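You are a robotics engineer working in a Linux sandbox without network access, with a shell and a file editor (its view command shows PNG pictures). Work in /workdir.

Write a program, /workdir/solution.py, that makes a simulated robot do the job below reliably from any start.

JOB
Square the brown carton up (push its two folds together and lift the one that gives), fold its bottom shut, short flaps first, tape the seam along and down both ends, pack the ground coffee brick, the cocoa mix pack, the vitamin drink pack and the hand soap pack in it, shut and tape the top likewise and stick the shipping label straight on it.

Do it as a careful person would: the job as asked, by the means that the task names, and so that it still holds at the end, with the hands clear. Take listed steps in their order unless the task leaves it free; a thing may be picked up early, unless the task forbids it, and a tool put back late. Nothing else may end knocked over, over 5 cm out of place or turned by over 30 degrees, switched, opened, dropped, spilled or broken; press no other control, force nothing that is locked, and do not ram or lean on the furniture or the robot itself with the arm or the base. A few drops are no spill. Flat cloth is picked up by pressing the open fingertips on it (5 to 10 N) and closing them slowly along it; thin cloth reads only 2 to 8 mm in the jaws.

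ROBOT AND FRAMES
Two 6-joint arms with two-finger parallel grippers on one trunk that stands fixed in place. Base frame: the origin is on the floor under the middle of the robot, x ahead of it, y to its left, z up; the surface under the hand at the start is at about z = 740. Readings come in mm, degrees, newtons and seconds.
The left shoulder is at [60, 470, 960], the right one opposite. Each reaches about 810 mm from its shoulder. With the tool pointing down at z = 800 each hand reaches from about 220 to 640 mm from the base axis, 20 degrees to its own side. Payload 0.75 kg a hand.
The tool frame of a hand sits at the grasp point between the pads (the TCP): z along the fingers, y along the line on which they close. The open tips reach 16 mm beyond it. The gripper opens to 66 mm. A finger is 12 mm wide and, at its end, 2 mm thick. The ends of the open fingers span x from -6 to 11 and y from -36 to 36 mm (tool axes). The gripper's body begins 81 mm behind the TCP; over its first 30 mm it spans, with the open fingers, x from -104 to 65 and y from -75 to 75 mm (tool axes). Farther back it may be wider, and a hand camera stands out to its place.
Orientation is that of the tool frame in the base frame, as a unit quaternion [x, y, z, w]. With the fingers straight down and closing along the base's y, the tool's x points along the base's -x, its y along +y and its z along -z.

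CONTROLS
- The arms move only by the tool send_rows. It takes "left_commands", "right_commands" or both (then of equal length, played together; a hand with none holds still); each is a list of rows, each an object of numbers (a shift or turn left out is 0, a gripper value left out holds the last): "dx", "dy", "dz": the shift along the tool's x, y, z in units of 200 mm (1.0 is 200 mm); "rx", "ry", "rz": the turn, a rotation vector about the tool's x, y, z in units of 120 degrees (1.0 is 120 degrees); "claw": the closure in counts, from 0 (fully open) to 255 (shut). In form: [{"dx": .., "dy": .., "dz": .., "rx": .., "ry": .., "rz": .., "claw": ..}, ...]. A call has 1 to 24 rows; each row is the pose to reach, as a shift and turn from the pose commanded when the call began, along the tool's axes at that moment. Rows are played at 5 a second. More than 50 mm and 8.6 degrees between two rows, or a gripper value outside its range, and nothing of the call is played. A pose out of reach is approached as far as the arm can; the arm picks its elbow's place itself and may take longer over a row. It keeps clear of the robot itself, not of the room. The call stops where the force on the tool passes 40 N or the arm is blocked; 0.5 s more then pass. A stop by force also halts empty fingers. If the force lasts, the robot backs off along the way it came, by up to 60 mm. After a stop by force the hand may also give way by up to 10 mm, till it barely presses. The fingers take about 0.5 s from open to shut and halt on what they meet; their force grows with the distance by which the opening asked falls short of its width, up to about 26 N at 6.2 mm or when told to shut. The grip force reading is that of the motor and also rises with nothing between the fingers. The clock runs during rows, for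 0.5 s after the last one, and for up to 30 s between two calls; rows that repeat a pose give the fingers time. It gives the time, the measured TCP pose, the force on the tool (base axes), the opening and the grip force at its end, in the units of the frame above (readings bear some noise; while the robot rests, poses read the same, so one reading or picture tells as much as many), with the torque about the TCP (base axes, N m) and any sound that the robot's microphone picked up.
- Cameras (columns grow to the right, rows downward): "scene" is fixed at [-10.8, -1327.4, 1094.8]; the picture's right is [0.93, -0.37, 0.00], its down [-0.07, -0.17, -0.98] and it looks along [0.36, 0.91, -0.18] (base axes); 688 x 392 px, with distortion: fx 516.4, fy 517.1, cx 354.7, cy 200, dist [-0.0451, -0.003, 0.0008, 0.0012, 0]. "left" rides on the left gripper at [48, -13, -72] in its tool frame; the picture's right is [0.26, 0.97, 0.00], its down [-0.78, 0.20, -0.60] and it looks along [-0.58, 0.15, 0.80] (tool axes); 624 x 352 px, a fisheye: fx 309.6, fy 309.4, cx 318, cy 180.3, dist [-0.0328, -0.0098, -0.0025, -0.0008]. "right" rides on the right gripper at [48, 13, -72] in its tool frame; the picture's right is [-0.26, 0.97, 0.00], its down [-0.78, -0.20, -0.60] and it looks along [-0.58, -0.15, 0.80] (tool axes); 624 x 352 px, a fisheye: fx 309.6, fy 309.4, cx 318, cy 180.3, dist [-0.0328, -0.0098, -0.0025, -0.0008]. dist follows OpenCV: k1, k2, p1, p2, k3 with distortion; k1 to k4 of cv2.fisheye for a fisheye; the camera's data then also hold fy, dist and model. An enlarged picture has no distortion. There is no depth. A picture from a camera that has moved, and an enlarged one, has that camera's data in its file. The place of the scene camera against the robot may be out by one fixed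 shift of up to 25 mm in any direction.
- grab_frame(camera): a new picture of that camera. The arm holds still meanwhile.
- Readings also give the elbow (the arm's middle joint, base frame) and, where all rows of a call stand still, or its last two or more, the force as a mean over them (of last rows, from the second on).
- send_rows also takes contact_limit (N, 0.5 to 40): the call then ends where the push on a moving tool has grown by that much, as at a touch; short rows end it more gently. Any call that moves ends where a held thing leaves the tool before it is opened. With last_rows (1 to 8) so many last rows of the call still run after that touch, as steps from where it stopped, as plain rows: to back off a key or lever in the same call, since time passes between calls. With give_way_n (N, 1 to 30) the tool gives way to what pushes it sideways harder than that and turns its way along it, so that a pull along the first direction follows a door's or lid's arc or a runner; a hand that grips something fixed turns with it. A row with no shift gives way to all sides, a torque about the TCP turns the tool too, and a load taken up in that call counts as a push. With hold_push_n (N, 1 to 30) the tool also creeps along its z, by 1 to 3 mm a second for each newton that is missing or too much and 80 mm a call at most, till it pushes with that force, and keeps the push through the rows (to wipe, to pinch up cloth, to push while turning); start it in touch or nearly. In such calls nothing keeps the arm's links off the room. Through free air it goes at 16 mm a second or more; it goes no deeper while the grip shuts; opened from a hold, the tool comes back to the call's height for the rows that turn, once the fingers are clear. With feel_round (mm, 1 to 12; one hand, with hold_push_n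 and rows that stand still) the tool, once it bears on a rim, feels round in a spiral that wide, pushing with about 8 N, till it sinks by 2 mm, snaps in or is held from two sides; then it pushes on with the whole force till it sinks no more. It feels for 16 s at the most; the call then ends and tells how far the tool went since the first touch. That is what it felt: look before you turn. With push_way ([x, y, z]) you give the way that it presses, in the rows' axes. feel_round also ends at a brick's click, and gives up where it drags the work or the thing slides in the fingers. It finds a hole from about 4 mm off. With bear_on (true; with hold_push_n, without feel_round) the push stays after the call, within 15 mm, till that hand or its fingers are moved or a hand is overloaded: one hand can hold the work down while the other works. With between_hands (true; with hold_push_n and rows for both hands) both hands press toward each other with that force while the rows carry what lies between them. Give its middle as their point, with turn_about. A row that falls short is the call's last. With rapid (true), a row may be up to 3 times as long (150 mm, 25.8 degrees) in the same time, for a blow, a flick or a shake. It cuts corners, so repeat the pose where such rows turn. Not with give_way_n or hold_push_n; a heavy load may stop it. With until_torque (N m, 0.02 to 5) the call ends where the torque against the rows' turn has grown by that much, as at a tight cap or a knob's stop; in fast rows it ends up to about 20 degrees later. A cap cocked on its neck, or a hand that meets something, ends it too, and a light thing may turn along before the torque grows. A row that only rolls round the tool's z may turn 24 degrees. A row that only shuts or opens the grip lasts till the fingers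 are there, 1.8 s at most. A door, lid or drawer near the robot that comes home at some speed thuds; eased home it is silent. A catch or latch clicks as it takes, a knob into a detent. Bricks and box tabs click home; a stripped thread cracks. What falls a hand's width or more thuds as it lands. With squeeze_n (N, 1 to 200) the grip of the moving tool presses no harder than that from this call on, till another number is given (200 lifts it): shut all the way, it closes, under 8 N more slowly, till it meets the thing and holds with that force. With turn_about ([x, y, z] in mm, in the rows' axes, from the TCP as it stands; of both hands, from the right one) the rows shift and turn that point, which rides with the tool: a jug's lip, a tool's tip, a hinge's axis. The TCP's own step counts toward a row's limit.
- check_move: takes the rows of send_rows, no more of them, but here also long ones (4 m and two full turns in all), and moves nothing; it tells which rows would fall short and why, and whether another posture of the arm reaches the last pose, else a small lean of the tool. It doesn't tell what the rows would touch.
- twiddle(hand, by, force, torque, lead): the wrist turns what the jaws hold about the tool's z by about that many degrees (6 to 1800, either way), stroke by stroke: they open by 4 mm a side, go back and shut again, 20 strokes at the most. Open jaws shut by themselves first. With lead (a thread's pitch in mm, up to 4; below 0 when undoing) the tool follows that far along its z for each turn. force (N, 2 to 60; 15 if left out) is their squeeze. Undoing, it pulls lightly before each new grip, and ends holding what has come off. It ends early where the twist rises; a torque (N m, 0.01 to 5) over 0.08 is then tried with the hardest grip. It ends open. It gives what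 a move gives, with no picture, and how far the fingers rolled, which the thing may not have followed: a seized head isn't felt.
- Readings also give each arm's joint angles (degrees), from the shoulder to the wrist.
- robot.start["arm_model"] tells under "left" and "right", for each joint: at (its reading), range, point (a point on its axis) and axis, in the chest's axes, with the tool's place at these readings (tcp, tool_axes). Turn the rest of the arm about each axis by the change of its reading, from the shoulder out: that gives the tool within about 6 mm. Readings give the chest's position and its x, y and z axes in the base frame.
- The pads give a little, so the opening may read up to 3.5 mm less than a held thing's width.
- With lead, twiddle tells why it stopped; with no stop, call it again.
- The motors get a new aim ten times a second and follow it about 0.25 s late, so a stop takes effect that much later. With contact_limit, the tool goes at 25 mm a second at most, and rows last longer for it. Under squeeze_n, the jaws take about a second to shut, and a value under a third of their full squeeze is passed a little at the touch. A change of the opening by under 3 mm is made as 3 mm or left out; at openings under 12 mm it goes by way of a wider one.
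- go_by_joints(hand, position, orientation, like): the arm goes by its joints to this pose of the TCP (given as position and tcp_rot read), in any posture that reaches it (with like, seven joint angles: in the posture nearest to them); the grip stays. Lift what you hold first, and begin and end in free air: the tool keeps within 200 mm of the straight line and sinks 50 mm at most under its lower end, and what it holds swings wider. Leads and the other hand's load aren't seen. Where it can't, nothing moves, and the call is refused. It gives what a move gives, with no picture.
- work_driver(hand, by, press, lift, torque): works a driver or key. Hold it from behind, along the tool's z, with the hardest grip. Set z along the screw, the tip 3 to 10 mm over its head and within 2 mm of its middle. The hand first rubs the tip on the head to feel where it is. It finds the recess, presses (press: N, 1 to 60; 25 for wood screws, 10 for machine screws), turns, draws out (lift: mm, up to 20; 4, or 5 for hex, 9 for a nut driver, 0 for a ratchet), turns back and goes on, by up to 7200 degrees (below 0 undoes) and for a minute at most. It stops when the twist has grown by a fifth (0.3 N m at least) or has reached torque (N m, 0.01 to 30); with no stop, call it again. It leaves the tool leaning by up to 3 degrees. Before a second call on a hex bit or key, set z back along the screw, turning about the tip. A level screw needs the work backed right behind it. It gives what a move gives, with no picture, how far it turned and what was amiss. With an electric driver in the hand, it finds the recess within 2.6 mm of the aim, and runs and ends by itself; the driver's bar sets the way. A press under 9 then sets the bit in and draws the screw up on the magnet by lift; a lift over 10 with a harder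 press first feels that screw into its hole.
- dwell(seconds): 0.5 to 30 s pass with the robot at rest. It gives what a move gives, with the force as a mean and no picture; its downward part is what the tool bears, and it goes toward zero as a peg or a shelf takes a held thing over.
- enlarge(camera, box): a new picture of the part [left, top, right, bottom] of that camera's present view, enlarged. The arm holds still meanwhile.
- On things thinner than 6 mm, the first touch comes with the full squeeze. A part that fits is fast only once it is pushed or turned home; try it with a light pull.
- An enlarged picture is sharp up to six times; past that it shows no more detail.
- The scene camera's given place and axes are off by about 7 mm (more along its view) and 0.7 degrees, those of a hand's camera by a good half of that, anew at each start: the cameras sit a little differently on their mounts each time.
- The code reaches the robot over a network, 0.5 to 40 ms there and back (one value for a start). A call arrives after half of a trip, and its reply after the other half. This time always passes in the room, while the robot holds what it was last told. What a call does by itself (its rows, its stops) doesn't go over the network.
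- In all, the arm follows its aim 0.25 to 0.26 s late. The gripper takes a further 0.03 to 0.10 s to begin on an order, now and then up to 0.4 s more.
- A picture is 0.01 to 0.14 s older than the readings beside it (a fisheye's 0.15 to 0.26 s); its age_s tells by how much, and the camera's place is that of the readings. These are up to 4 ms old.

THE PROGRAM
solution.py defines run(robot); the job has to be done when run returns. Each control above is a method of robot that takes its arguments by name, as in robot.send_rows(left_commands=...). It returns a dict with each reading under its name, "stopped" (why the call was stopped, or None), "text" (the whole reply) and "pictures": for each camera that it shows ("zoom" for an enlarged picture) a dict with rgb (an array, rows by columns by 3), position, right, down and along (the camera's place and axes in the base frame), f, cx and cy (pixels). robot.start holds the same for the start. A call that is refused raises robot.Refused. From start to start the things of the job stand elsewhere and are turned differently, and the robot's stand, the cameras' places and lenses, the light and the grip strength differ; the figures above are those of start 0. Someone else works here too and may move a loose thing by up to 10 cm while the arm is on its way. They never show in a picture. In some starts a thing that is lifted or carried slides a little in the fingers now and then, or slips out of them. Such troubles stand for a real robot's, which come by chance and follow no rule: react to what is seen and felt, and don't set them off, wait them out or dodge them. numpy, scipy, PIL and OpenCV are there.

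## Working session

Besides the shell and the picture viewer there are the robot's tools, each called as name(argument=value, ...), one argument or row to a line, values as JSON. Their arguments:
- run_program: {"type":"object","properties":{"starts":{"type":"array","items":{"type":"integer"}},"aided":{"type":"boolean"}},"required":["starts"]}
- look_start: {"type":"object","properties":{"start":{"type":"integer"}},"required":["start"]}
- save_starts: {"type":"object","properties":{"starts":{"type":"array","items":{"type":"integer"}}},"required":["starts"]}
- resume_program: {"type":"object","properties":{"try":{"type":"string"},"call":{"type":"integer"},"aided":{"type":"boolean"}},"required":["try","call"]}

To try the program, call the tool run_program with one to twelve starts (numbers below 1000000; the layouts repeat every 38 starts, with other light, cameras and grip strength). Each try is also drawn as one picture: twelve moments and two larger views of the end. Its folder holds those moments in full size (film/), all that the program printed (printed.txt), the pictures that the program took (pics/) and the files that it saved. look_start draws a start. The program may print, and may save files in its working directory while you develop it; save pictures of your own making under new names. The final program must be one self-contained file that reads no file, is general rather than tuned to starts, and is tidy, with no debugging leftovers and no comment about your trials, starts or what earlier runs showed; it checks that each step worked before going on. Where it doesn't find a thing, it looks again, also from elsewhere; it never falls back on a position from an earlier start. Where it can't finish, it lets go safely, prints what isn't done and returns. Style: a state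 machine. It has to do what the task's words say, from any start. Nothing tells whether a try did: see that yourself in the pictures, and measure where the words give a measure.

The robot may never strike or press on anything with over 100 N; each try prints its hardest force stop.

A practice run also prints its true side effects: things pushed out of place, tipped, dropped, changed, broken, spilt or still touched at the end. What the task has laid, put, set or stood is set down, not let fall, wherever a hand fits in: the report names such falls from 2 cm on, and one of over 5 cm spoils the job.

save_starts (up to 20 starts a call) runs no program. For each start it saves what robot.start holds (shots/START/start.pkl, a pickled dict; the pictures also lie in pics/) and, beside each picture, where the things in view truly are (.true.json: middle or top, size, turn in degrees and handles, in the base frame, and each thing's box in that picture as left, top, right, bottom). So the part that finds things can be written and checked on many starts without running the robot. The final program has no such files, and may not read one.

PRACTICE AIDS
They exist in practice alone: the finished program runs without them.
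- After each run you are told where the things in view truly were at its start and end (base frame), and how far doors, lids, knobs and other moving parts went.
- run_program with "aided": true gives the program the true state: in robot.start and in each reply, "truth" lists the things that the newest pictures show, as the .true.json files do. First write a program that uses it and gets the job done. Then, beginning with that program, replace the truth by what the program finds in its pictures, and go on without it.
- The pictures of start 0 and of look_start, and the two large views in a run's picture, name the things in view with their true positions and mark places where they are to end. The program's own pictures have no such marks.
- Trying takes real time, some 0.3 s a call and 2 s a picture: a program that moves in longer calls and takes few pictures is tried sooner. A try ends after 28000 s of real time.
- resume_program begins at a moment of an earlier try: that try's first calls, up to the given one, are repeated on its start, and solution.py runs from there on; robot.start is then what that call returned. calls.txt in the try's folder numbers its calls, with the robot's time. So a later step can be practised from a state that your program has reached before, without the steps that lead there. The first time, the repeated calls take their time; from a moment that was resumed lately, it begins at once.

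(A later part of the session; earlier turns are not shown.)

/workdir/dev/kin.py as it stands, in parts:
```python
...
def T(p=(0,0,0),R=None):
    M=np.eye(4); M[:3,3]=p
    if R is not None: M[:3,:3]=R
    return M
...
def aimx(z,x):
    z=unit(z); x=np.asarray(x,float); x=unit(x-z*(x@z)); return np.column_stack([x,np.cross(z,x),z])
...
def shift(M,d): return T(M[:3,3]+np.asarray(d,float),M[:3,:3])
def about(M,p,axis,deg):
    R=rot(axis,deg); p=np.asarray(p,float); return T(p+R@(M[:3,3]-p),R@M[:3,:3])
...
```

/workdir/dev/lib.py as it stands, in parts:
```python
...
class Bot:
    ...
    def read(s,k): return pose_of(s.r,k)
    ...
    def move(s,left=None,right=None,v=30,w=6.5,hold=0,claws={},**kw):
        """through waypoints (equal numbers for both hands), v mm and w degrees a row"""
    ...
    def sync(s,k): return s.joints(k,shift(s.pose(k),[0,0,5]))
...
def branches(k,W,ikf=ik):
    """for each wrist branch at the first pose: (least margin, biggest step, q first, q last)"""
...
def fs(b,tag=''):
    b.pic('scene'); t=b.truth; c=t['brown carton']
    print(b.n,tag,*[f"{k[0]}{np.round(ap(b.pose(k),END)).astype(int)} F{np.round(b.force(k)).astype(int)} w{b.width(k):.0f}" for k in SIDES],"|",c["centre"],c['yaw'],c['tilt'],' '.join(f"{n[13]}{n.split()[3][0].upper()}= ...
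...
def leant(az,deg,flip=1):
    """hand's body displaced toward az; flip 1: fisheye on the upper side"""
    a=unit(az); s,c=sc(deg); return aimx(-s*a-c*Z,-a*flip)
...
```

```bash
cd /workdir; ls; ls dev an; wc -l dev/*.py
```

```text
an
dev
pics
runs
sh.sh
sheet.py
shots
showtrue.py
solution.py
start0
an:
cal1.pkl
cal1.py
cal2.py
cal3.py
layouts.py
turn1.py

dev:
__pycache__
cal18.pkl
cam.py
exp.py
fitcam.py
kin.py
lib.py
   47 dev/cam.py
   28 dev/exp.py
   18 dev/fitcam.py
   66 dev/kin.py
  233 dev/lib.py
  392 total
```

```bash
cd /workdir; cat dev/kin.py dev/cam.py dev/lib.py dev/exp.py; cat solution.py sh.sh
```

```text
import numpy as np
from scipy.spatial.transform import Rotation as Rot
X,Y,Z=np.eye(3)
def unit(v):
    v=np.asarray(v,float); return v/np.linalg.norm(v)
def rot(axis,deg): return Rot.from_rotvec(unit(axis)*np.radians(deg)).as_matrix()
def T(p=(0,0,0),R=None):
    M=np.eye(4); M[:3,3]=p
    if R is not None: M[:3,:3]=R
    return M
def inv(M):
    return T(-M[:3,:3].T@M[:3,3],M[:3,:3].T)
def ap(M,p): return np.asarray(p,float)@M[:3,:3].T+M[:3,3]
def aim(z,y):
    z=unit(z); y=np.asarray(y,float); y=unit(y-z*(y@z)); return np.column_stack([np.cross(y,z),y,z])
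def aimx(z,x):
    z=unit(z); x=np.asarray(x,float); x=unit(x-z*(x@z)); return np.column_stack([x,np.cross(z,x),z])
DOWN=aim(-Z,Y)
def rv(R): return np.degrees(Rot.from_matrix(R).as_rotvec())
def ang(R): return float(np.linalg.norm(rv(R)))
def lerp(A,B,t):
    r=Rot.from_matrix(A[:3,:3].T@B[:3,:3]).as_rotvec()
    return T(A[:3,3]+(B[:3,3]-A[:3,3])*t,A[:3,:3]@Rot.from_rotvec(r*t).as_matrix())
def shift(M,d): return T(M[:3,3]+np.asarray(d,float),M[:3,:3])
def about(M,p,axis,deg):
    R=rot(axis,deg); p=np.asarray(p,float); return T(p+R@(M[:3,3]-p),R@M[:3,:3])
SH={'left':np.array([60,470,960.]),'right':np.array([60,-470,960.])}
SG={'left':-1,'right':1}
LIM=np.array([[-175,175],[-104,70],[2,178],[-175,175],[-105,126],[-175,175]],float)
F0=np.array([[0,0,1],[0,1,0],[-1,0,0.]])   # tool axes in the wrist frame (x forward)
def fk(side,q,all=False):
    s=SG[side]
    R0=rot(Z,s*q[0]); R1=R0@rot(Y,q[1]); e=SH[side]+R1@[60,0,300.]
    R2=R1@rot(Y,q[2]-90); w=e+R2@[300.,0,0]
    R=R2@rot(X,s*q[3])@rot(Y,q[4])@rot(X,s*q[5])
    M=T(w+R@[200.,0,0],R@F0)
    return (M,e,w) if all else M
def ik(side,M):
    """both wrist solutions; None if out of reach"""
    s=SG[side]; w=M[:3,3]-200*M[:3,2]-SH[side]
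    q0=np.degrees(np.arctan2(w[1],w[0])); r=np.hypot(w[0],w[1]); d=np.hypot(r,w[2])
    L1=np.hypot(60,300);L2=300
    if d>L1+L2-0.01 or d<30: return []
    a=np.degrees(np.arccos((L1**2+d*d-L2**2)/(2*L1*d))); b=np.degrees(np.arccos((L1**2+L2**2-d*d)/(2*L1*L2)))
    off=np.degrees(np.arctan2(60,300))
    q1=90-np.degrees(np.arctan2(w[2],r))-a-off; q2=180-b+off
    Rw=(rot(Z,q0)@rot(Y,q1+q2-90)).T@M[:3,:3]@F0.T
    q4=np.degrees(np.arccos(np.clip(Rw[0,0],-1,1)))
    q3=np.degrees(np.arctan2(Rw[1,0],-Rw[2,0])); q5=np.degrees(np.arctan2(Rw[0,1],Rw[0,2]))
    wr=lambda a:(a+180)%360-180
    return [np.array([s*q0,q1,q2,s*q3,q4,s*q5]),np.array([s*q0,q1,q2,s*wr(q3+180),-q4,s*wr(q5+180)])]
def margin(q): return float(np.min(np.minimum(q-LIM[:,0],LIM[:,1]-q)))
def jac(side,q):
    """6x6: tool velocity (mm, rad) per rad of each joint"""
    s=SG[side]; R0=rot(Z,s*q[0]); R1=R0@rot(Y,q[1]); e=SH[side]+R1@[60,0,300.]
    R2=R1@rot(Y,q[2]-90); w=e+R2@[300.,0,0]; R3=R2@rot(X,s*q[3]); R4=R3@rot(Y,q[4]); p=w+R4@[200.,0,0]
    A=[s*Z,R0@Y,R0@Y,s*R2@X,R3@Y,s*R4@X]; P=[SH[side],SH[side],e,w,w,w]
    return np.array([np.r_[np.cross(a,p-o),a] for a,o in zip(A,P)]).T
def _cam(s):
    R=np.array([[.26*s,.97,0],[-.78,.2*s,-.6],[-.58,.15*s,.8]]).T; u,_,v=np.linalg.svd(R); return T([48,-13*s,-72],u@v)
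CAM={'left':_cam(1),'right':_cam(-1)}
def look(side,target,along,roll,dist):
    """tool pose whose camera looks at target along a direction; roll: azimuth of tool x"""
    a=unit(along); x=rot(Z,roll)@X; C=CAM[side][:3,:3]
    A=aimx(a,x); B=aimx(C[:,2],X); R=A@B.T
    return T(np.asarray(target,float)-a*dist-R@CAM[side][:3,3],R)
import numpy as np, cv2, json
from PIL import Image
def load(f):
    p=json.load(open(f.replace('.png','.json'))); p={k:(np.array(v) if isinstance(v,list) else v) for k,v in p.items()}
    p['rgb']=np.array(Image.open(f).convert('RGB')); return p
def camR(p):
    R=np.column_stack([p['right'],p['down'],p['along']]); u,_,v=np.linalg.svd(R); return u@v
def project(p,P):
    c=(np.asarray(P,float)-p['position'])@camR(p); x,y,z=c[...,0],c[...,1],c[...,2]
    m=p.get('model'); d=p.get('dist')
    if m=='fisheye':
        r=np.hypot(x,y)+1e-9; t=np.arctan2(r,z); t2=t*t
        s=t*(1+t2*(d[0]+t2*(d[1]+t2*(d[2]+t2*d[3]))))/r; s=np.where(t>1.45,1e3,s); a,b=x*s,y*s
    else:
        z=np.maximum(z,1e-3); a,b=x/z,y/z
        if m=='radial':
            r2=np.minimum(a*a+b*b,1.5); k=1+r2*(d[0]+r2*(d[1]+r2*d[4]))
            a,b=a*k+2*d[2]*a*b+d[3]*(r2+2*a*a),b*k+d[2]*(r2+2*b*b)+2*d[3]*a*b
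    return np.stack([p['cx']+p['f']*a,p['cy']+p.get('fy',p['f'])*b],-1)
def ray(p,uv):
    uv=np.asarray(uv,float); a=(uv[...,0]-p['cx'])/p['f']; b=(uv[...,1]-p['cy'])/p.get('fy',p['f']); m=p.get('model'); d=p.get('dist')
    if m=='fisheye':
        r=np.hypot(a,b)+1e-9; t=r.copy()
        for i in range(12):
            t2=t*t; t=r/(1+t2*(d[0]+t2*(d[1]+t2*(d[2]+t2*d[3]))))
        v=np.stack([a/r*np.sin(t),b/r*np.sin(t),np.cos(t)],-1)
    else:
        if m=='radial':
            a0,b0=a,b
            for i in range(8):
                r2=a*a+b*b; k=1+r2*(d[0]+r2*(d[1]+r2*d[4]))
                a,b=(a0-2*d[2]*a*b-d[3]*(r2+2*a*a))/k,(b0-d[2]*(r2+2*b*b)-2*d[3]*a*b)/k
        v=np.stack([a,b,np.ones_like(a)],-1); v=v/np.linalg.norm(v,axis=-1,keepdims=True)
    return v@camR(p).T
def hit(p,uv,z):
    r=ray(p,uv); return p['position']+r*((z-p['position'][2])/r[...,2])[...,None]
def ortho(p,o,u,v,w,h,res=1.0,grid=0):
    """picture of the plane through o; u to the right, v down; w,h in mm, centred"""
    a=(np.arange(int(w/res))*res-w/2); b=(np.arange(int(h/res))*res-h/2)
    P=np.asarray(o,float)+a[None,:,None]*np.asarray(u,float)+b[:,None,None]*np.asarray(v,float)
    m=project(p,P).astype(np.float32); im=cv2.remap(p['rgb'],m[...,0],m[...,1],cv2.INTER_CUBIC)
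    if grid:
        for g in np.arange(-1000,1000,grid):
            x=int((g+w/2)/res); y=int((g+h/2)/res); c=(0,255,255) if g==0 else (0,160,0)
            if 0<=x<im.shape[1]: im[::3,x]=c; cv2.putText(im,str(g),(x+1,10),0,0.35,(255,255,255))
            if 0<=y<im.shape[0]: im[y,::3]=c; cv2.putText(im,str(g),(1,y-1),0,0.35,(255,255,255))
    return im
import sys,os,pickle,time,json
from kin import *
from PIL import Image
np.set_printoptions(precision=1,suppress=True,linewidth=160)
SIDES=('left','right')
def pose_of(r,s): return T(r[s+'_position'],Rot.from_quat(r[s+'_tcp_rot']).as_matrix())
BAND=np.array([.2,.88,.62,.33,.35,.25]); BIAS=np.array([0,-.2,0,0,0,0])
KJ=np.array([2.8,4.5,4.3,0.9,1.45,0.25])
class Bot:
    verb=110
    def __init__(s,robot,resume=None,cal=None):
        s.cal=pickle.load(open(f'/workdir/dev/cal{cal}.pkl','rb')) if cal is not None else {k:dict(off=np.zeros(6),base=np.eye(4),cam=CAM[k]) for k in SIDES}
        s.push={k:[] for k in SIDES}; s.robot=robot; s.r=robot.start; s.n=0; s.mem={}; s.hist={}; s.truth={}
        if resume:
            h=pickle.load(open(f'/workdir/runs/{resume[0]}/hist.pkl','rb'))
            s.hist={k:v for k,v in h.items() if k<=resume[1]}
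            st=pickle.loads(pickle.dumps(h[resume[1]])); s.cmd=st['cmd']; s.des=st['des']; s.qd=st['qd']; s.sg=st['sg']; s.claw=st['claw']; s.mem=st['mem']; s.n=resume[1]; s.r=st['r']; s.truth=st['truth']
        else:
            s.cmd={k:pose_of(s.r,k) for k in SIDES}; s.claw={k:0 for k in SIDES}
            for t in s.r.get('truth',[]): s.truth[t['name']]=t
            s.des=dict(s.cmd); s.qd={k:s.q(k) for k in SIDES}; s.sg={k:np.zeros(6) for k in SIDES}
            s.mem['scene']={k:v for k,v in s.r['pictures']['scene'].items() if k!='rgb'}
            for k in SIDES: s.joints(k,shift(s.pose(k),[0,0,10]))
        s.fresh=set(s.truth)
    def call(s,name,**kw):
        r=getattr(s.robot,name)(**kw); s.n+=1
        if 'clock' in r: s.r={k:v for k,v in r.items() if k not in('pictures','truth')}
        for t in r.get('truth',[]): s.truth[t['name']]=t
        s.fresh=set(t['name'] for t in r.get('truth',[]))
        return r
    def save(s):
        s.hist[s.n]=pickle.loads(pickle.dumps(dict(cmd=s.cmd,des=s.des,qd=s.qd,sg=s.sg,claw=s.claw,mem=s.mem,r=s.r,truth=s.truth)))
        pickle.dump(s.hist,open('hist.pkl','wb'))
    def read(s,k): return pose_of(s.r,k)
    def pose(s,k): return s.cal[k]['base']@fk(k,s.q(k)+s.cal[k]['off'])
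    def ik(s,k,M): return [q-s.cal[k]['off'] for q in ik(k,inv(s.cal[k]['base'])@M)]
    def force(s,k): return np.array(s.r.get(k+'_mean force',s.r[k+'_wrist_force']))
    def q(s,k): return np.delete(np.array(s.r[k+'_joint angles']),2)
    def width(s,k): return s.r[k+'_grip_width']
    def comp(s,k,M):
        sol=s.ik(k,M)
        if not sol: s.bad=s.__dict__.get('bad',0)+1; s.bad%10==1 and print('   ! unreachable',k,M[:3,3]); return M
        q=min(sol,key=lambda q:np.abs(q-s.qd[k]).sum())
        if margin(q)<0: print('   ! limit',k,q)
        s.sg[k]=np.clip(s.sg[k]+(q-s.qd[k])/0.12,-1,1); s.qd[k]=q
        W=np.zeros(6)
        for F,p in s.push[k]: W+=np.r_[F,np.cross(M[:3,:3]@np.asarray(p,float),F)]
        return fk(k,q+s.sg[k]*BAND+BIAS+jac(k,q).T@W/1000/KJ)
    def rows(s,paths,claws={},**kw):
        """paths: side -> list of poses, one a row"""
        n=max(len(p) for p in paths.values())
        for k,P in paths.items():
            q=s.qd[k]
            for M in P:
                sol=s.ik(k,M)
                if not sol: raise Exception(f'unreachable {k} {M[:3,3]}')
                q=min([q+(x-q+180)%360-180 for x in sol],key=lambda x:np.abs(x-q).sum())
                if margin(q)<1.5: raise Exception(f'limit {k} {q}')
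        for i in range(0,n,24):
            a={}; C={}
            for k,P in paths.items():
                I=inv(s.cmd[k]); rows=[]; C[k]=[s.cmd[k]]
                for j in range(i,min(n,i+24)):
                    M=s.comp(k,P[min(j,len(P)-1)]); last=C[k][-1]
                    f=max(np.linalg.norm(M[:3,3]-last[:3,3])/(145 if kw.get('rapid') else 49),ang(last[:3,:3].T@M[:3,:3])/(25 if kw.get('rapid') else 8.5))
                    if f>1: M=lerp(last,M,1/f)
                    C[k].append(M)
                    D=I@M; d=D[:3,3]/200; r=rv(D[:3,:3])/120
                    row=dict(dx=d[0],dy=d[1],dz=d[2],rx=r[0],ry=r[1],rz=r[2])
                    if k in claws:
                        c=claws[k]; c=c[min(j,len(c)-1)] if hasattr(c,'__len__') else c
                        row['claw']=s.claw[k]=c
                    rows.append({a:float(b) for a,b in row.items()})
                a[k+'_commands']=rows
            r=s.call('send_rows',**a,**kw)
            for k,P in paths.items():
                s.cmd[k]=C[k][-1]; s.des[k]=P[min(min(n,i+24)-1,len(P)-1)].copy()
                if r['stopped']:
                    m=s.read(k); s.des[k]=s.pose(k); s.qd[k]=s.q(k); s.cmd[k]=m
                    if "row's line" in r['stopped']:
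                        c=[lerp(A,B,t) for A,B in zip(C[k],C[k][1:]) for t in np.linspace(0,1,11)]
                        s.cmd[k]=min(c,key=lambda A:np.linalg.norm(A[:3,3]-m[:3,3])+ang(A[:3,:3].T@m[:3,:3]))
            s.save()
            extra=[l for l in r['text'].split('\n') if not l.startswith(('left_','right_','chest','clock')) and 'joints allow' not in l]
            if extra: print('   !',s.n,[e[:s.verb] for e in extra if not e.startswith('stops so far')])
            if r['stopped']: break
        return r
    def move(s,left=None,right=None,v=30,w=6.5,hold=0,claws={},**kw):
        """through waypoints (equal numbers for both hands), v mm and w degrees a row"""
        W={k:(p if isinstance(p,list) else [p]) for k,p in (('left',left),('right',right)) if p is not None}
        m=max(len(p) for p in W.values()); paths={k:[] for k in W}; cur={k:s.des[k] for k in W}
        for i in range(m):
            nx={k:W[k][min(i,len(W[k])-1)] for k in W}
            n=max(1,*[int(np.ceil(max(np.linalg.norm(nx[k][:3,3]-cur[k][:3,3])/v,ang(cur[k][:3,:3].T@nx[k][:3,:3])/w)-1e-6)) for k in W])
            for k in W: paths[k]+=[lerp(cur[k],nx[k],(j+1)/n) for j in range(n)]
            cur=nx
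        for k in W: paths[k]+=[cur[k]]*hold
        return s.rows(paths,claws,**kw)
    def grip(s,k,c,n=1,**kw): return s.rows({k:[s.des[k]]*n},{k:c},**kw)
    def joints(s,k,M,like=None):
        sol=[q for q in s.ik(k,M) if margin(q)>0]; like=min(sol,key=lambda q:np.abs(q-(s.q(k) if like is None else like)).sum()); M=fk(k,like)
        kw=dict(like=[float(x) for x in np.insert(like,2,0)])
        r=s.call('go_by_joints',hand=k,position=M[:3,3].tolist(),orientation=Rot.from_matrix(M[:3,:3]).as_quat().tolist(),**kw)
        s.cmd[k]=s.read(k); s.des[k]=s.pose(k); s.qd[k]=s.q(k); s.save()
        if r['stopped']: print('  ! joints',r['stopped'])
        return r
    def sync(s,k): return s.joints(k,shift(s.pose(k),[0,0,5]))
    def true(s,k,q): return s.cal[k]['base']@fk(k,q+s.cal[k]['off'])
    def swing(s,k,M,like=None,v=35,w=7,**kw):
        sol=[q for q in s.ik(k,M) if margin(q)>0]; q0=s.qd[k]; q1=min(sol,key=lambda q:np.abs(q-(q0 if like is None else like)).sum())
        P=[s.true(k,q0+(q1-q0)*t) for t in np.linspace(0,1,400)]
        d=np.r_[0,np.cumsum([max(np.linalg.norm(A[:3,3]-B[:3,3])/v,ang(A[:3,:3].T@B[:3,:3])/w,np.abs(q1-q0).max()/399/10) for A,B in zip(P,P[1:])])]
        n=max(1,int(np.ceil(d[-1]))); r=s.rows({k:[P[min(399,np.searchsorted(d,d[-1]*(i+1)/n-1e-9))] for i in range(n)]},**kw)
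        if np.abs(s.q(k)-q1).max()>8: print('   ! swing ended at',s.q(k),'for',q1)
        return r
    def settle(s,k,M,n=2,tol=1.5):
        for i in range(n):
            P=s.pose(k); d=M[:3,3]-P[:3,3]; dR=M[:3,:3]@P[:3,:3].T
            if np.linalg.norm(d)<tol and ang(dR)<0.7: break
            s.move(**{k:T(s.des[k][:3,3]+d,dR@s.des[k][:3,:3])})
    def dwell(s,t=0.5):
        r=s.call('dwell',seconds=t); s.save(); return r
    def pic(s,cam,box=None,name=None):
        r=s.call('grab_frame',camera=cam) if box is None else s.call('enlarge',camera=cam,box=[int(b) for b in box])
        s.save(); p=list(r['pictures'].values())[0]
        if cam!='scene' and box is None:
            C=s.pose(cam)@s.cal[cam]['cam']; p.update(position=C[:3,3],right=C[:3,0],down=C[:3,1],along=C[:3,2])
        if name: Image.fromarray(p['rgb']).save(f'v_{s.n:03d}_{name}.png')
        return p
    def zoom(s,pt,size=500,name='z'):
        """scene camera, enlarged round a point"""
        c=s.mem.get('scene')
        if c is None: c=s.mem['scene']={k:v for k,v in s.pic('scene').items() if k!='rgb'}
        d=np.asarray(pt,float)-c['position']; z=d@c['along']; u=c['cx']+c['f']*(d@c['right'])/z; v=c['cy']+c['f']*(d@c['down'])/z
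        w=min(343,size*c['f']/z/2); h=w*392/688
        u=np.clip(u,w,688-w); v=np.clip(v,h,392-h)
        return s.pic('scene',[u-w,v-h,u+w,v+h],name)
    def show(s,tag='',sides=SIDES):
        print(f'[{s.n}] t={s.r["clock"]} {tag}')
        for k in sides:
            P=s.pose(k); print(f'    {k[0]}: p',P[:3,3],'lag',P[:3,3]-s.des[k][:3,3],rv(P[:3,:3]@s.des[k][:3,:3].T),'F',s.force(k),'w',s.width(k),'q',np.round(s.q(k)).astype(int))
    def brief(s,tag=''):
        t=s.truth; c=t.get('brown carton',{})
        print(f'[{s.n}] {tag}',' '.join(f"{k[0]}{s.pose(k)[:3,3]} F{np.round(s.force(k)).astype(int)}" for k in SIDES),'| c',c.get('centre'),c.get('yaw'),c.get('tilt'),'W',t['brown carton left wall']['now'],t.get('brown carton right wall',{}).get('now'))
    def carton(s):
        t=s.truth; c=t.get('brown carton',{}); 
        print('    carton',c.get('centre'),'yaw',c.get('yaw'),'tilt',c.get('tilt'),' '.join(f"{n[13:].replace(' bottom flap','B').replace(' top flap','T').replace(' wall','W')}={v['now']:.0f}{'' if n in s.fresh else '?'}" for n,v in sorted(t.items()) if 'now' in v))
    def thing(s,n):
        t=s.truth.get(n,{}); print('   ',n,'' if n in s.fresh else '(old)',{k:v for k,v in t.items() if k not in('name','box')})

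    def lag(s,k): return s.pose(k)[:3,3]-s.des[k][:3,3]
    def touch(s,k,d,dist,step=3,f=5,lag=3.5):
        """step along d till the arm stops following and the force has risen"""
        d=unit(d); s.move(**{k:shift(s.des[k],d*step)}); l0=s.lag(k)@d; f0=s.force(k)@d
        for i in range(int(dist/step)):
            s.move(**{k:shift(s.des[k],d*step)})
            l=s.lag(k)@d; F=s.force(k)@d
            if s.verb>200: print('     touch',s.pose(k)[:3,3],round(l,1),round(F,1))
            if l0-l>lag and f0-F>f: return True
            l0=max(l0,l); f0=max(f0,F)
        return False
def lean(deg,d):
    d=unit(d); return aimx(np.sin(np.radians(deg))*d-np.cos(np.radians(deg))*Z,d)
def sc(a): return np.sin(np.radians(a)),np.cos(np.radians(a))

def gunframe(t):
    """truth -> frame at the roller's middle (x=u, y=w, z=n); gun lying on its side"""
    R=rot(Z,t['yaw']); return T(np.array(t['centre'])+R@[142,-51,0],R)
def gunat(p,d,alpha,up=Z):
    d=unit(d); s,c=sc(alpha); u=-(c*d+s*up); w=-(s*d-c*up)
    return T(p,np.column_stack([u,w,np.cross(u,w)]))
def refit_gun(b,k='right'):
    """practice only: correct the in-hand pose from the truth of centre and handle"""
    t=b.truth['red tape gun']; G=b.pose(k)@inv(b.mem['H']); c=ap(G,[-142,51,0]); h=ap(G,[-235,34,0])
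    a=unit(c-h); e=unit(np.array(t['centre'])-t['handles'][0]); R=Rot.from_rotvec(np.cross(a,e)).as_matrix()
    m=(c+h)/2; mt=(np.array(t['centre'])+t['handles'][0])/2
    b.mem['H']=inv(T(mt-R@m,R)@G)@b.pose(k)
def gun(b,k='right'):
    t=b.truth['red tape gun']; G=b.pose(k)@inv(b.mem['H']); c=ap(G,[-142,51,0]); h=ap(G,[-235,34,0])
    print(f'[{b.n}] roller',G[:3,3],'des',(b.des[k]@inv(b.mem['H']))[:3,3],'F',b.force(k),'w',b.width(k),'gun err c',t['centre']-c,'h',t['handles'][0]-h,'' if 'red tape gun' in b.fresh else 'old')
def zoomhand(b,k,pt,px=100,name='h'):
    from cam import project
    C=b.pose(k)@b.cal[k]['cam']; p=dict(position=C[:3,3],right=C[:3,0],down=C[:3,1],along=C[:3,2],f=309.6,cx=318,cy=180.3,model='fisheye',dist=[-0.0328,-0.0098,-0.0025,-0.0008])
    u,v=project(p,pt); u=np.clip(u,px,624-px); v=np.clip(v,px,352-px); return b.pic(k,[u-px,v-px,u+px,v+px],name)
TIP=np.array([6,0,16.]); END=np.array([0,0,16.])
def tip(p,R,t=TIP): return T(np.asarray(p,float)-R@t,R)
def st(b,tag,cam='scene'):
    b.pic(cam); print(b.n,tag,*[f"{k[0]} tip {ap(b.pose(k),END)} F {b.force(k)}" for k in SIDES]); b.carton()
def clamp(c,e,r,half,p=35):
    s,k=sc(p); e=unit(e); r=unit(r); return tip(np.asarray(c,float)+e*half,aimx(-(k*e+s*r),-r),np.array([-6,0,16.]))
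def dense(W,v=20,w=4):
    P=[W[0]]
    for A,B in zip(W,W[1:]):
        n=max(1,int(np.ceil(max(np.linalg.norm(A[:3,3]-B[:3,3])/v,ang(A[:3,:3].T@B[:3,:3])/w))))
        P+=[lerp(A,B,(j+1)/n) for j in range(n)]
    return P
def branches(k,W,ikf=ik):
    """for each wrist branch at the first pose: (least margin, biggest step, q first, q last)"""
    P=dense(W); S=[ikf(k,M) for M in P]
    if any(not s for s in S): return [(-99,0,None,None)]
    out=[]
    for q in S[0]:
        q0=q; m=margin(q); st=0
        for s in S[1:]:
            c=[q+(x-q+180)%360-180 for x in s]; n=min(c,key=lambda x:np.abs(x-q).sum())
            st=max(st,np.abs(n-q).max()); q=n; m=min(m,margin(q))
        out.append((round(m),round(st),np.round(q0).astype(int),np.round(q).astype(int)))
    return sorted(out,key=lambda o:-o[0])
def lying(x,y,yaw=0): R=rot(Z,yaw); return T([x,y,815],R@np.column_stack([np.cross(Z,X),Z,X]))
def standing(x,y,back,up=-1,h=127): 
    z=up*Z; return T([x,y,740+h],np.column_stack([np.cross(back,z),back,z]))
def plan(b,k,W):
    r=branches(k,W,lambda k,M:b.ik(k,M))[0]; print('   plan',k,r); return r[2]
def parts(b,*keys):
    for n,t in sorted(b.truth.items()):
        if n in b.fresh and any(k in n for k in keys): print('   ',n[6:],{k:v for k,v in t.items() if k not in('name','box','moves','shut_open','foot_top_z')})
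def hinge(b,name):
    t=b.truth['brown carton '+name+' flap']; return np.array(t['pivot']),unit(t['axis'])
def flapgrip(h,out,phi,r,x):
    """tool on a flap opened outward by phi, TCP r from the hinge"""
    s,c=sc(phi); d=s*out+c*Z; return T(h+r*d,aimx(-d,x))
def fs(b,tag=''):
    b.pic('scene'); t=b.truth; c=t['brown carton']
    print(b.n,tag,*[f"{k[0]}{np.round(ap(b.pose(k),END)).astype(int)} F{np.round(b.force(k)).astype(int)} w{b.width(k):.0f}" for k in SIDES],"|",c["centre"],c['yaw'],c['tilt'],' '.join(f"{n[13]}{n.split()[3][0].upper()}={v['now']:.0f}{'' if n in b.fresh else '?'}" for n,v in sorted(t.items()) if 'now' in v and 'back wall' not in n and 'right wall' not in n))
def ok(b,r):
    if r['stopped']: fs(b,'STOP'); b.zoom([400,-150,900],600); raise Exception('stopped')
def leant(az,deg,flip=1):
    """hand's body displaced toward az; flip 1: fisheye on the upper side"""
    a=unit(az); s,c=sc(deg); return aimx(-s*a-c*Z,-a*flip)
def both(L): return {k:[d[k] for d in L] for k in SIDES}
def arc(h,n,phi,r): s,c=sc(phi); return h+r*(s*n+c*Z)
def goto(b,k,W,claw=None,up=40):
    q=plan(b,k,W); b.swing(k,shift(W[0],[0,0,up]),like=q,claws={} if claw is None else {k:claw})
from lib import *
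def run(robot):
    b=Bot(robot,cal=18,resume=('027_start18',61)); b.verb=160; k='right'; l='left'
    b.sync(l)
    D=shift(b.des[k],[-10,84,0]); b.move(right=[shift(b.des[k],[0,0,12]),shift(D,[0,0,12]),D],v=12); fs(b,'moved')
    h,a=hinge(b,'front bottom'); out=np.cross(Z,a); out*=np.sign(out[1]); ax=np.cross(Z,out)
    G0=T(h+56*Z,leant(-X,18,1))
    def G(phi): return about(G0,h,ax,phi)
    A=T(G0[:3,3],G(14)[:3,:3])
    W=[A@T([0,0,-50]),A,G(14),G(40),G(60),G(80),G(60),G(38)]
    goto(b,l,W,60,0); b.move(left=W[1],v=12); b.move(left=W[2],v=4,claws={l:[110,160,210,255]}); b.grip(l,255); fs(b,'left grip')
    b.move(left=W[3:],v=10); b.grip(k,100); b.move(right=shift(b.des[k],[0,0,60])); fs(b,'left holds')
    for name,sg in (('right bottom',1),('left bottom',-1)):
        h,a=hinge(b,name); n=unit(np.cross(a,Z)); n*=np.sign(n[0])*sg; ax=np.cross(Z,n); side=ax*np.sign(ax[1]); h=h+18*side
        G0=T(h+60*Z,leant(-side,14,-1))
        def G(phi): return about(G0,h,ax,phi)
        F=np.array([0,-20*np.sign(G0[:3,1]@n),16])
        def P(s,z,l,y=0): return tip(h+s*n+z*Z-y*side,G(l)[:3,:3],F)
        A=T(G0[:3,3],G(10)[:3,:3])
        W=[A@T([0,0,-42]),A,G0,G(25),G(50),P(34,29,50),P(37,14,40,2),P(43,2,25,4),P(42,-14,10,5),P(33,-31,0,4)]
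        plan(b,k,W); ok(b,b.move(right=W[0],claws={k:60})); ok(b,b.move(right=W[1:3],v=12)); b.grip(k,255)
        ok(b,b.move(right=W[3:5],v=8)); fs(b,'pinch')
        b.push[k]=[(-6*Z,F)]
        ok(b,b.move(right=W[5:8],v=7,claws={k:[200,150,100]})); fs(b,'flat')
        b.push[k]=[(-10*Z,F)]
        ok(b,b.move(right=W[8:],v=7,hold=1)); fs(b,'deep'); b.push[k]=[]
        b.move(right=shift(W[-1],[0,0,110]),v=15); fs(b,'off')
    b.move(right=shift(b.des[k],[-30,-190,20]),claws={k:255}); b.zoom(h,600)
import sys
sys.path.insert(0,'/workdir/dev')
def run(robot):
    import exp, contextlib, traceback
    with open('out.txt','w') as f, contextlib.redirect_stdout(f):
        try: exp.run(robot)
        except Exception: print(traceback.format_exc()[-900:])
#!/bin/bash
# usage: sh.sh [cols] [scale] : newest run's prints + sheet of its v_ pictures
d=$(ls -d /workdir/runs/* | sort | tail -1); echo $d; cat $d/out.txt $d/printed.txt | cut -c1-260
python3 -c "from PIL import Image; Image.new('RGB',(28,28)).save('/workdir/pics/s.png')"
ls $d/v_*.png >/dev/null 2>&1 && python3 /workdir/sheet.py /workdir/pics/s.png ${1:-3} ${2:-0.8} $d/v_*.png
```

```bash
cd /workdir; python3 - <<'E'
import re
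s=open('dev/exp.py').read()
s=s.replace("resume=('027_start18',61))","resume=('035_start18',64))").replace("    b.sync(l)\n    D=shift(b.des[k],[-10,84,0]); b.move(right=[shift(b.des[k],[0,0,12]),shift(D,[0,0,12]),D],v=12); fs(b,'moved')\n","")
s=s.replace("leant(-X,18,1)","leant(-X,18,-1)")
open('dev/exp.py','w').write(s)
E
cat runs/035_start18/calls.txt | tail -12; cat runs/035_start18/out.txt; cat dev/exp.py | head -12
```

```text
59 69.2 s send_rows
60 70.0 s send_rows
61 71.1 s send_rows
62 72.3 s go_by_joints
63 74.9 s send_rows
64 74.9 s grab_frame
65 80.5 s send_rows
66 84.2 s send_rows
67 85.8 s send_rows
68 87.1 s send_rows
69 87.9 s send_rows
70 87.9 s grab_frame
64 moved l[415 174 979] F[-4  2 -1] w0 r[ 391 -138  956] F[1 0 2] w2 | [400.0, 13.0, 869.0] 180.0 89 bB=-1 bT=0 fB=0 fT=1 lB=0 lT=0 lW=83 rB=-0 rT=-0
   plan left (-73, 19, array([  56,   24,   67,   -6,   68, -119]), array([  47,   15,   98,   24,   27, -141]))
70 left grip l[405  20 947] F[ 4 -9  0] w3 r[ 389 -137  952] F[0 1 2] w2 | [399.0, 15.0, 868.0] 180.0 90 bB=-0 bT=0 fB=-10 fT=2 lB=0 lT=0 lW=83 rB=-0 rT=-0
Traceback (most recent call last):
  File "solution.py", line 6, in run
    try: exp.run(robot)
         ~~~~~~~^^^^^^^
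  File "/workdir/dev/exp.py", line 12, in run
    b.move(left=W[3:],v=10); b.grip(k,100); b.move(right=shift(b.des[k],[0,0,60])); fs(b,'left holds')
    ~~~~~~^^^^^^^^^^^^^^^^^
  File "/workdir/dev/lib.py", line 98, in move
    return s.rows(paths,claws,**kw)
           ~~~~~~^^^^^^^^^^^^^^^^^^
  File "/workdir/dev/lib.py", line 58, in rows
    if margin(q)<1.5: raise Exception(f'limit {k} {q}')
                      ^^^^^^^^^^^^^^^^^^^^^^^^^^^^^^^^^
Exception: limit left [  43.1   13.7  108.    69.4   19.5 -183.8]

from lib import *
def run(robot):
    b=Bot(robot,cal=18,resume=('035_start18',64)); b.verb=160; k='right'; l='left'
    h,a=hinge(b,'front bottom'); out=np.cross(Z,a); out*=np.sign(out[1]); ax=np.cross(Z,out)
    G0=T(h+56*Z,leant(-X,18,-1))
    def G(phi): return about(G0,h,ax,phi)
    A=T(G0[:3,3],G(14)[:3,:3])
    W=[A@T([0,0,-50]),A,G(14),G(40),G(60),G(80),G(60),G(38)]
    goto(b,l,W,60,0); b.move(left=W[1],v=12); b.move(left=W[2],v=4,claws={l:[110,160,210,255]}); b.grip(l,255); fs(b,'left grip')
    b.move(left=W[3:],v=10); b.grip(k,100); b.move(right=shift(b.des[k],[0,0,60])); fs(b,'left holds')
    for name,sg in (('right bottom',1),('left bottom',-1)):
        h,a=hinge(b,name); n=unit(np.cross(a,Z)); n*=np.sign(n[0])*sg; ax=np.cross(Z,n); side=ax*np.sign(ax[1]); h=h+18*side
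```

```bash
cd /workdir/dev; cat > /tmp/t.py <<'E'
import sys; sys.path.insert(0,'/workdir/dev')
from lib import *
h=np.array([399,14,917.]); out=Y; ax=np.cross(Z,out)
for az in (-X,X):
  for ln in (0,18,30):
    for fl in (1,-1):
        G0=T(h+56*Z,leant(az,ln,fl)) if ln else T(h+56*Z,aimx(-Z,az*-fl))
        G=lambda phi: about(G0,h,ax,phi)
        A=T(G0[:3,3],G(14)[:3,:3])
        W=[A@T([0,0,-50]),A,G(14),G(40),G(60),G(80),G(60),G(38)]
        print(az,ln,fl,branches('left',W)[0])
E
python3 /tmp/t.py
```

```text
[-1. -0. -0.] 0 1 (4, 8, array([  49,   36,   45, -171,  -89,   50]), array([  41,   22,   87, -143,  -50,   22]))
[-1. -0. -0.] 0 -1 (33, 8, array([49, 36, 45,  9, 89, 50]), array([41, 22, 87, 37, 50, 22]))
[-1. -0. -0.] 18 1 (-75, 19, array([  57,   24,   67,   -8,   68, -119]), array([  48,   15,   99,   21,   27, -142]))
[-1. -0. -0.] 18 -1 (39, 19, array([57, 24, 67, -8, 68, 61]), array([48, 15, 99, 21, 27, 38]))
[-1. -0. -0.] 30 1 (-122, 84, array([  62,   20,   77,  -24,   58, -106]), array([  53,   14,  104,  164,  -16, -283]))
[-1. -0. -0.] 30 -1 (-6, 84, array([ 62,  20,  77, -24,  58,  74]), array([  53,   14,  104,  164,  -16, -103]))
[1. 0. 0.] 0 1 (33, 8, array([49, 36, 45,  9, 89, 50]), array([41, 22, 87, 37, 50, 22]))
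[1. 0. 0.] 0 -1 (4, 8, array([  49,   36,   45, -171,  -89,   50]), array([  41,   22,   87, -143,  -50,   22]))
[1. 0. 0.] 18 1 (-99, 0, None, None)
[1. 0. 0.] 18 -1 (-99, 0, None, None)
[1. 0. 0.] 30 1 (-99, 0, None, None)
[1. 0. 0.] 30 -1 (-99, 0, None, None)
```

resume_program(
  try="035_start18",
  call=64,
  aided=true,
)

```text
start 18: the program ran to its end; ended at 103 s after 20 calls; force stops 0; side effects: wj carton front bottom is still touched; wj carton does not stay where it was left; picture: runs/036_start18/film.png
truly, at the start (base frame, mm): brown carton middle [420.0, -135.0, 742.0], turned -90.0 degrees; ground coffee brick middle [335.0, 60.0, 760.0], turned 0.0 degrees; brown carton inside top [375.0, -135.0, 818.0], turned -90.0 degrees; cocoa mix pack middle [321.0, 220.0, 758.0], turned 137.0 degrees; vitamin drink pack middle [428.0, 107.0, 755.0], turned -84.0 degrees; hand soap pack middle [451.0, 198.0, 755.0], turned 174.0 degrees; shipping label middle [545.0, 100.0, 815.0], turned -90.0 degrees; brown carton front bottom flap middle [331.0, -135.0, 742.0], turned to 0.0 degrees (shut 90.0, open 0.0); brown carton left bottom flap middle [335.0, -100.0, 748.0], turned to 0.0 degrees (shut 90.0, open 0.0); label feeder middle [571.0, 100.0, 777.0], turned -90.0 degrees; brown carton left wall middle [420.0, -100.0, 748.0], turned to 2.0 degrees (shut 90.0, open 0.0); brown carton back bottom flap middle [331.0, -285.0, 751.0], turned to 0.0 degrees (shut 90.0, open 0.0); brown carton back wall middle [420.0, -285.0, 751.0], turned to 178.0 degrees (shut 90.0, open 0.0); brown carton right bottom flap middle [335.0, -320.0, 744.0], turned to -0.0 degrees (shut 90.0, open 0.0); brown carton left top flap middle [505.0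, -100.0, 748.0], turned to 0.0 degrees (shut 90.0, open 0.0); brown carton front top flap middle [509.0, -135.0, 742.0], turned to 0.0 degrees (shut 90.0, open 0.0)
truly, at the end (base frame, mm): brown carton middle [403.0, 20.0, 877.0], turned -179.0 degrees; brown carton inside top [403.0, -59.0, 917.0], turned -179.0 degrees; cocoa mix pack middle [321.0, 220.0, 758.0], turned 137.0 degrees; shipping label middle [545.0, 100.0, 815.0], turned -90.0 degrees; brown carton front bottom flap middle [402.0, 40.0, 958.0], turned to -40.7 degrees (shut 90.0, open 0.0); brown carton right bottom flap middle [325.0, -62.0, 926.0], turned to 77.7 degrees (shut 90.0, open 0.0); brown carton back bottom flap middle [397.0, -140.0, 956.0], turned to -1.5 degrees (shut 90.0, open 0.0); brown carton right wall middle [289.0, -58.0, 871.0], turned to 87.4 degrees (shut 90.0, open 0.0); brown carton left bottom flap middle [511.0, -61.0, 959.0], turned to 0.0 degrees (shut 90.0, open 0.0); brown carton back wall middle [398.0, -133.0, 868.0], turned to 92.6 degrees (shut 90.0, open 0.0); brown carton left wall middle [512.0, -56.0, 874.0], turned to 87.4 degrees (shut 90.0, open 0.0); brown carton front top flap middle [404.0, 25.0, 788.0], turned to 0.2 degrees (shut 90.0, open 0.0); brown carton right top flap middle [290.0, -53.0, 786.0], turned to -0.0 degrees (shut 90.0, open 0.0); brown carton left top flap middle [513.0, -51.0, 789.0], turned to 0.0 degrees (shut 90.0, open 0.0); brown carton back top flap middle [399.0, -127.0, 779.0], turned to 1.4 degrees (shut 90.0, open 0.0); label feeder middle [571.0, 100.0, 777.0], turned -90.0 degrees
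truly, parts that move: brown carton front bottom flap turns from 90 (shut) to 0 (open) degrees: 0 at the start, -40.7 to 0.6 on the way, -40.7 at the end; brown carton left bottom flap turns from 90 (shut) to 0 (open) degrees: 0 at the start, 0 to 0 on the way, 0 at the end; brown carton left wall turns from 90 (shut) to 0 (open) degrees: 2 at the start, 2 to 87.4 on the way, 87.4 at the end; brown carton back bottom flap turns from 90 (shut) to 0 (open) degrees: 0 at the start, -3.7 to 0.5 on the way, -1.5 at the end; brown carton back wall turns from 90 (shut) to 0 (open) degrees: 178 at the start, 92.6 to 178 on the way, 92.6 at the end; brown carton right bottom flap turns from 90 (shut) to 0 (open) degrees: -0 at the start, -0 to 77.7 on the way, 77.7 at the end; brown carton left top flap turns from 90 (shut) to 0 (open) degrees: 0 at the start, 0 to 0 on the way, 0 at the end; brown carton front top flap turns from 90 (shut) to 0 (open) degrees: 0 at the start, 0 to 1.6 on the way, 0.2 at the end
```

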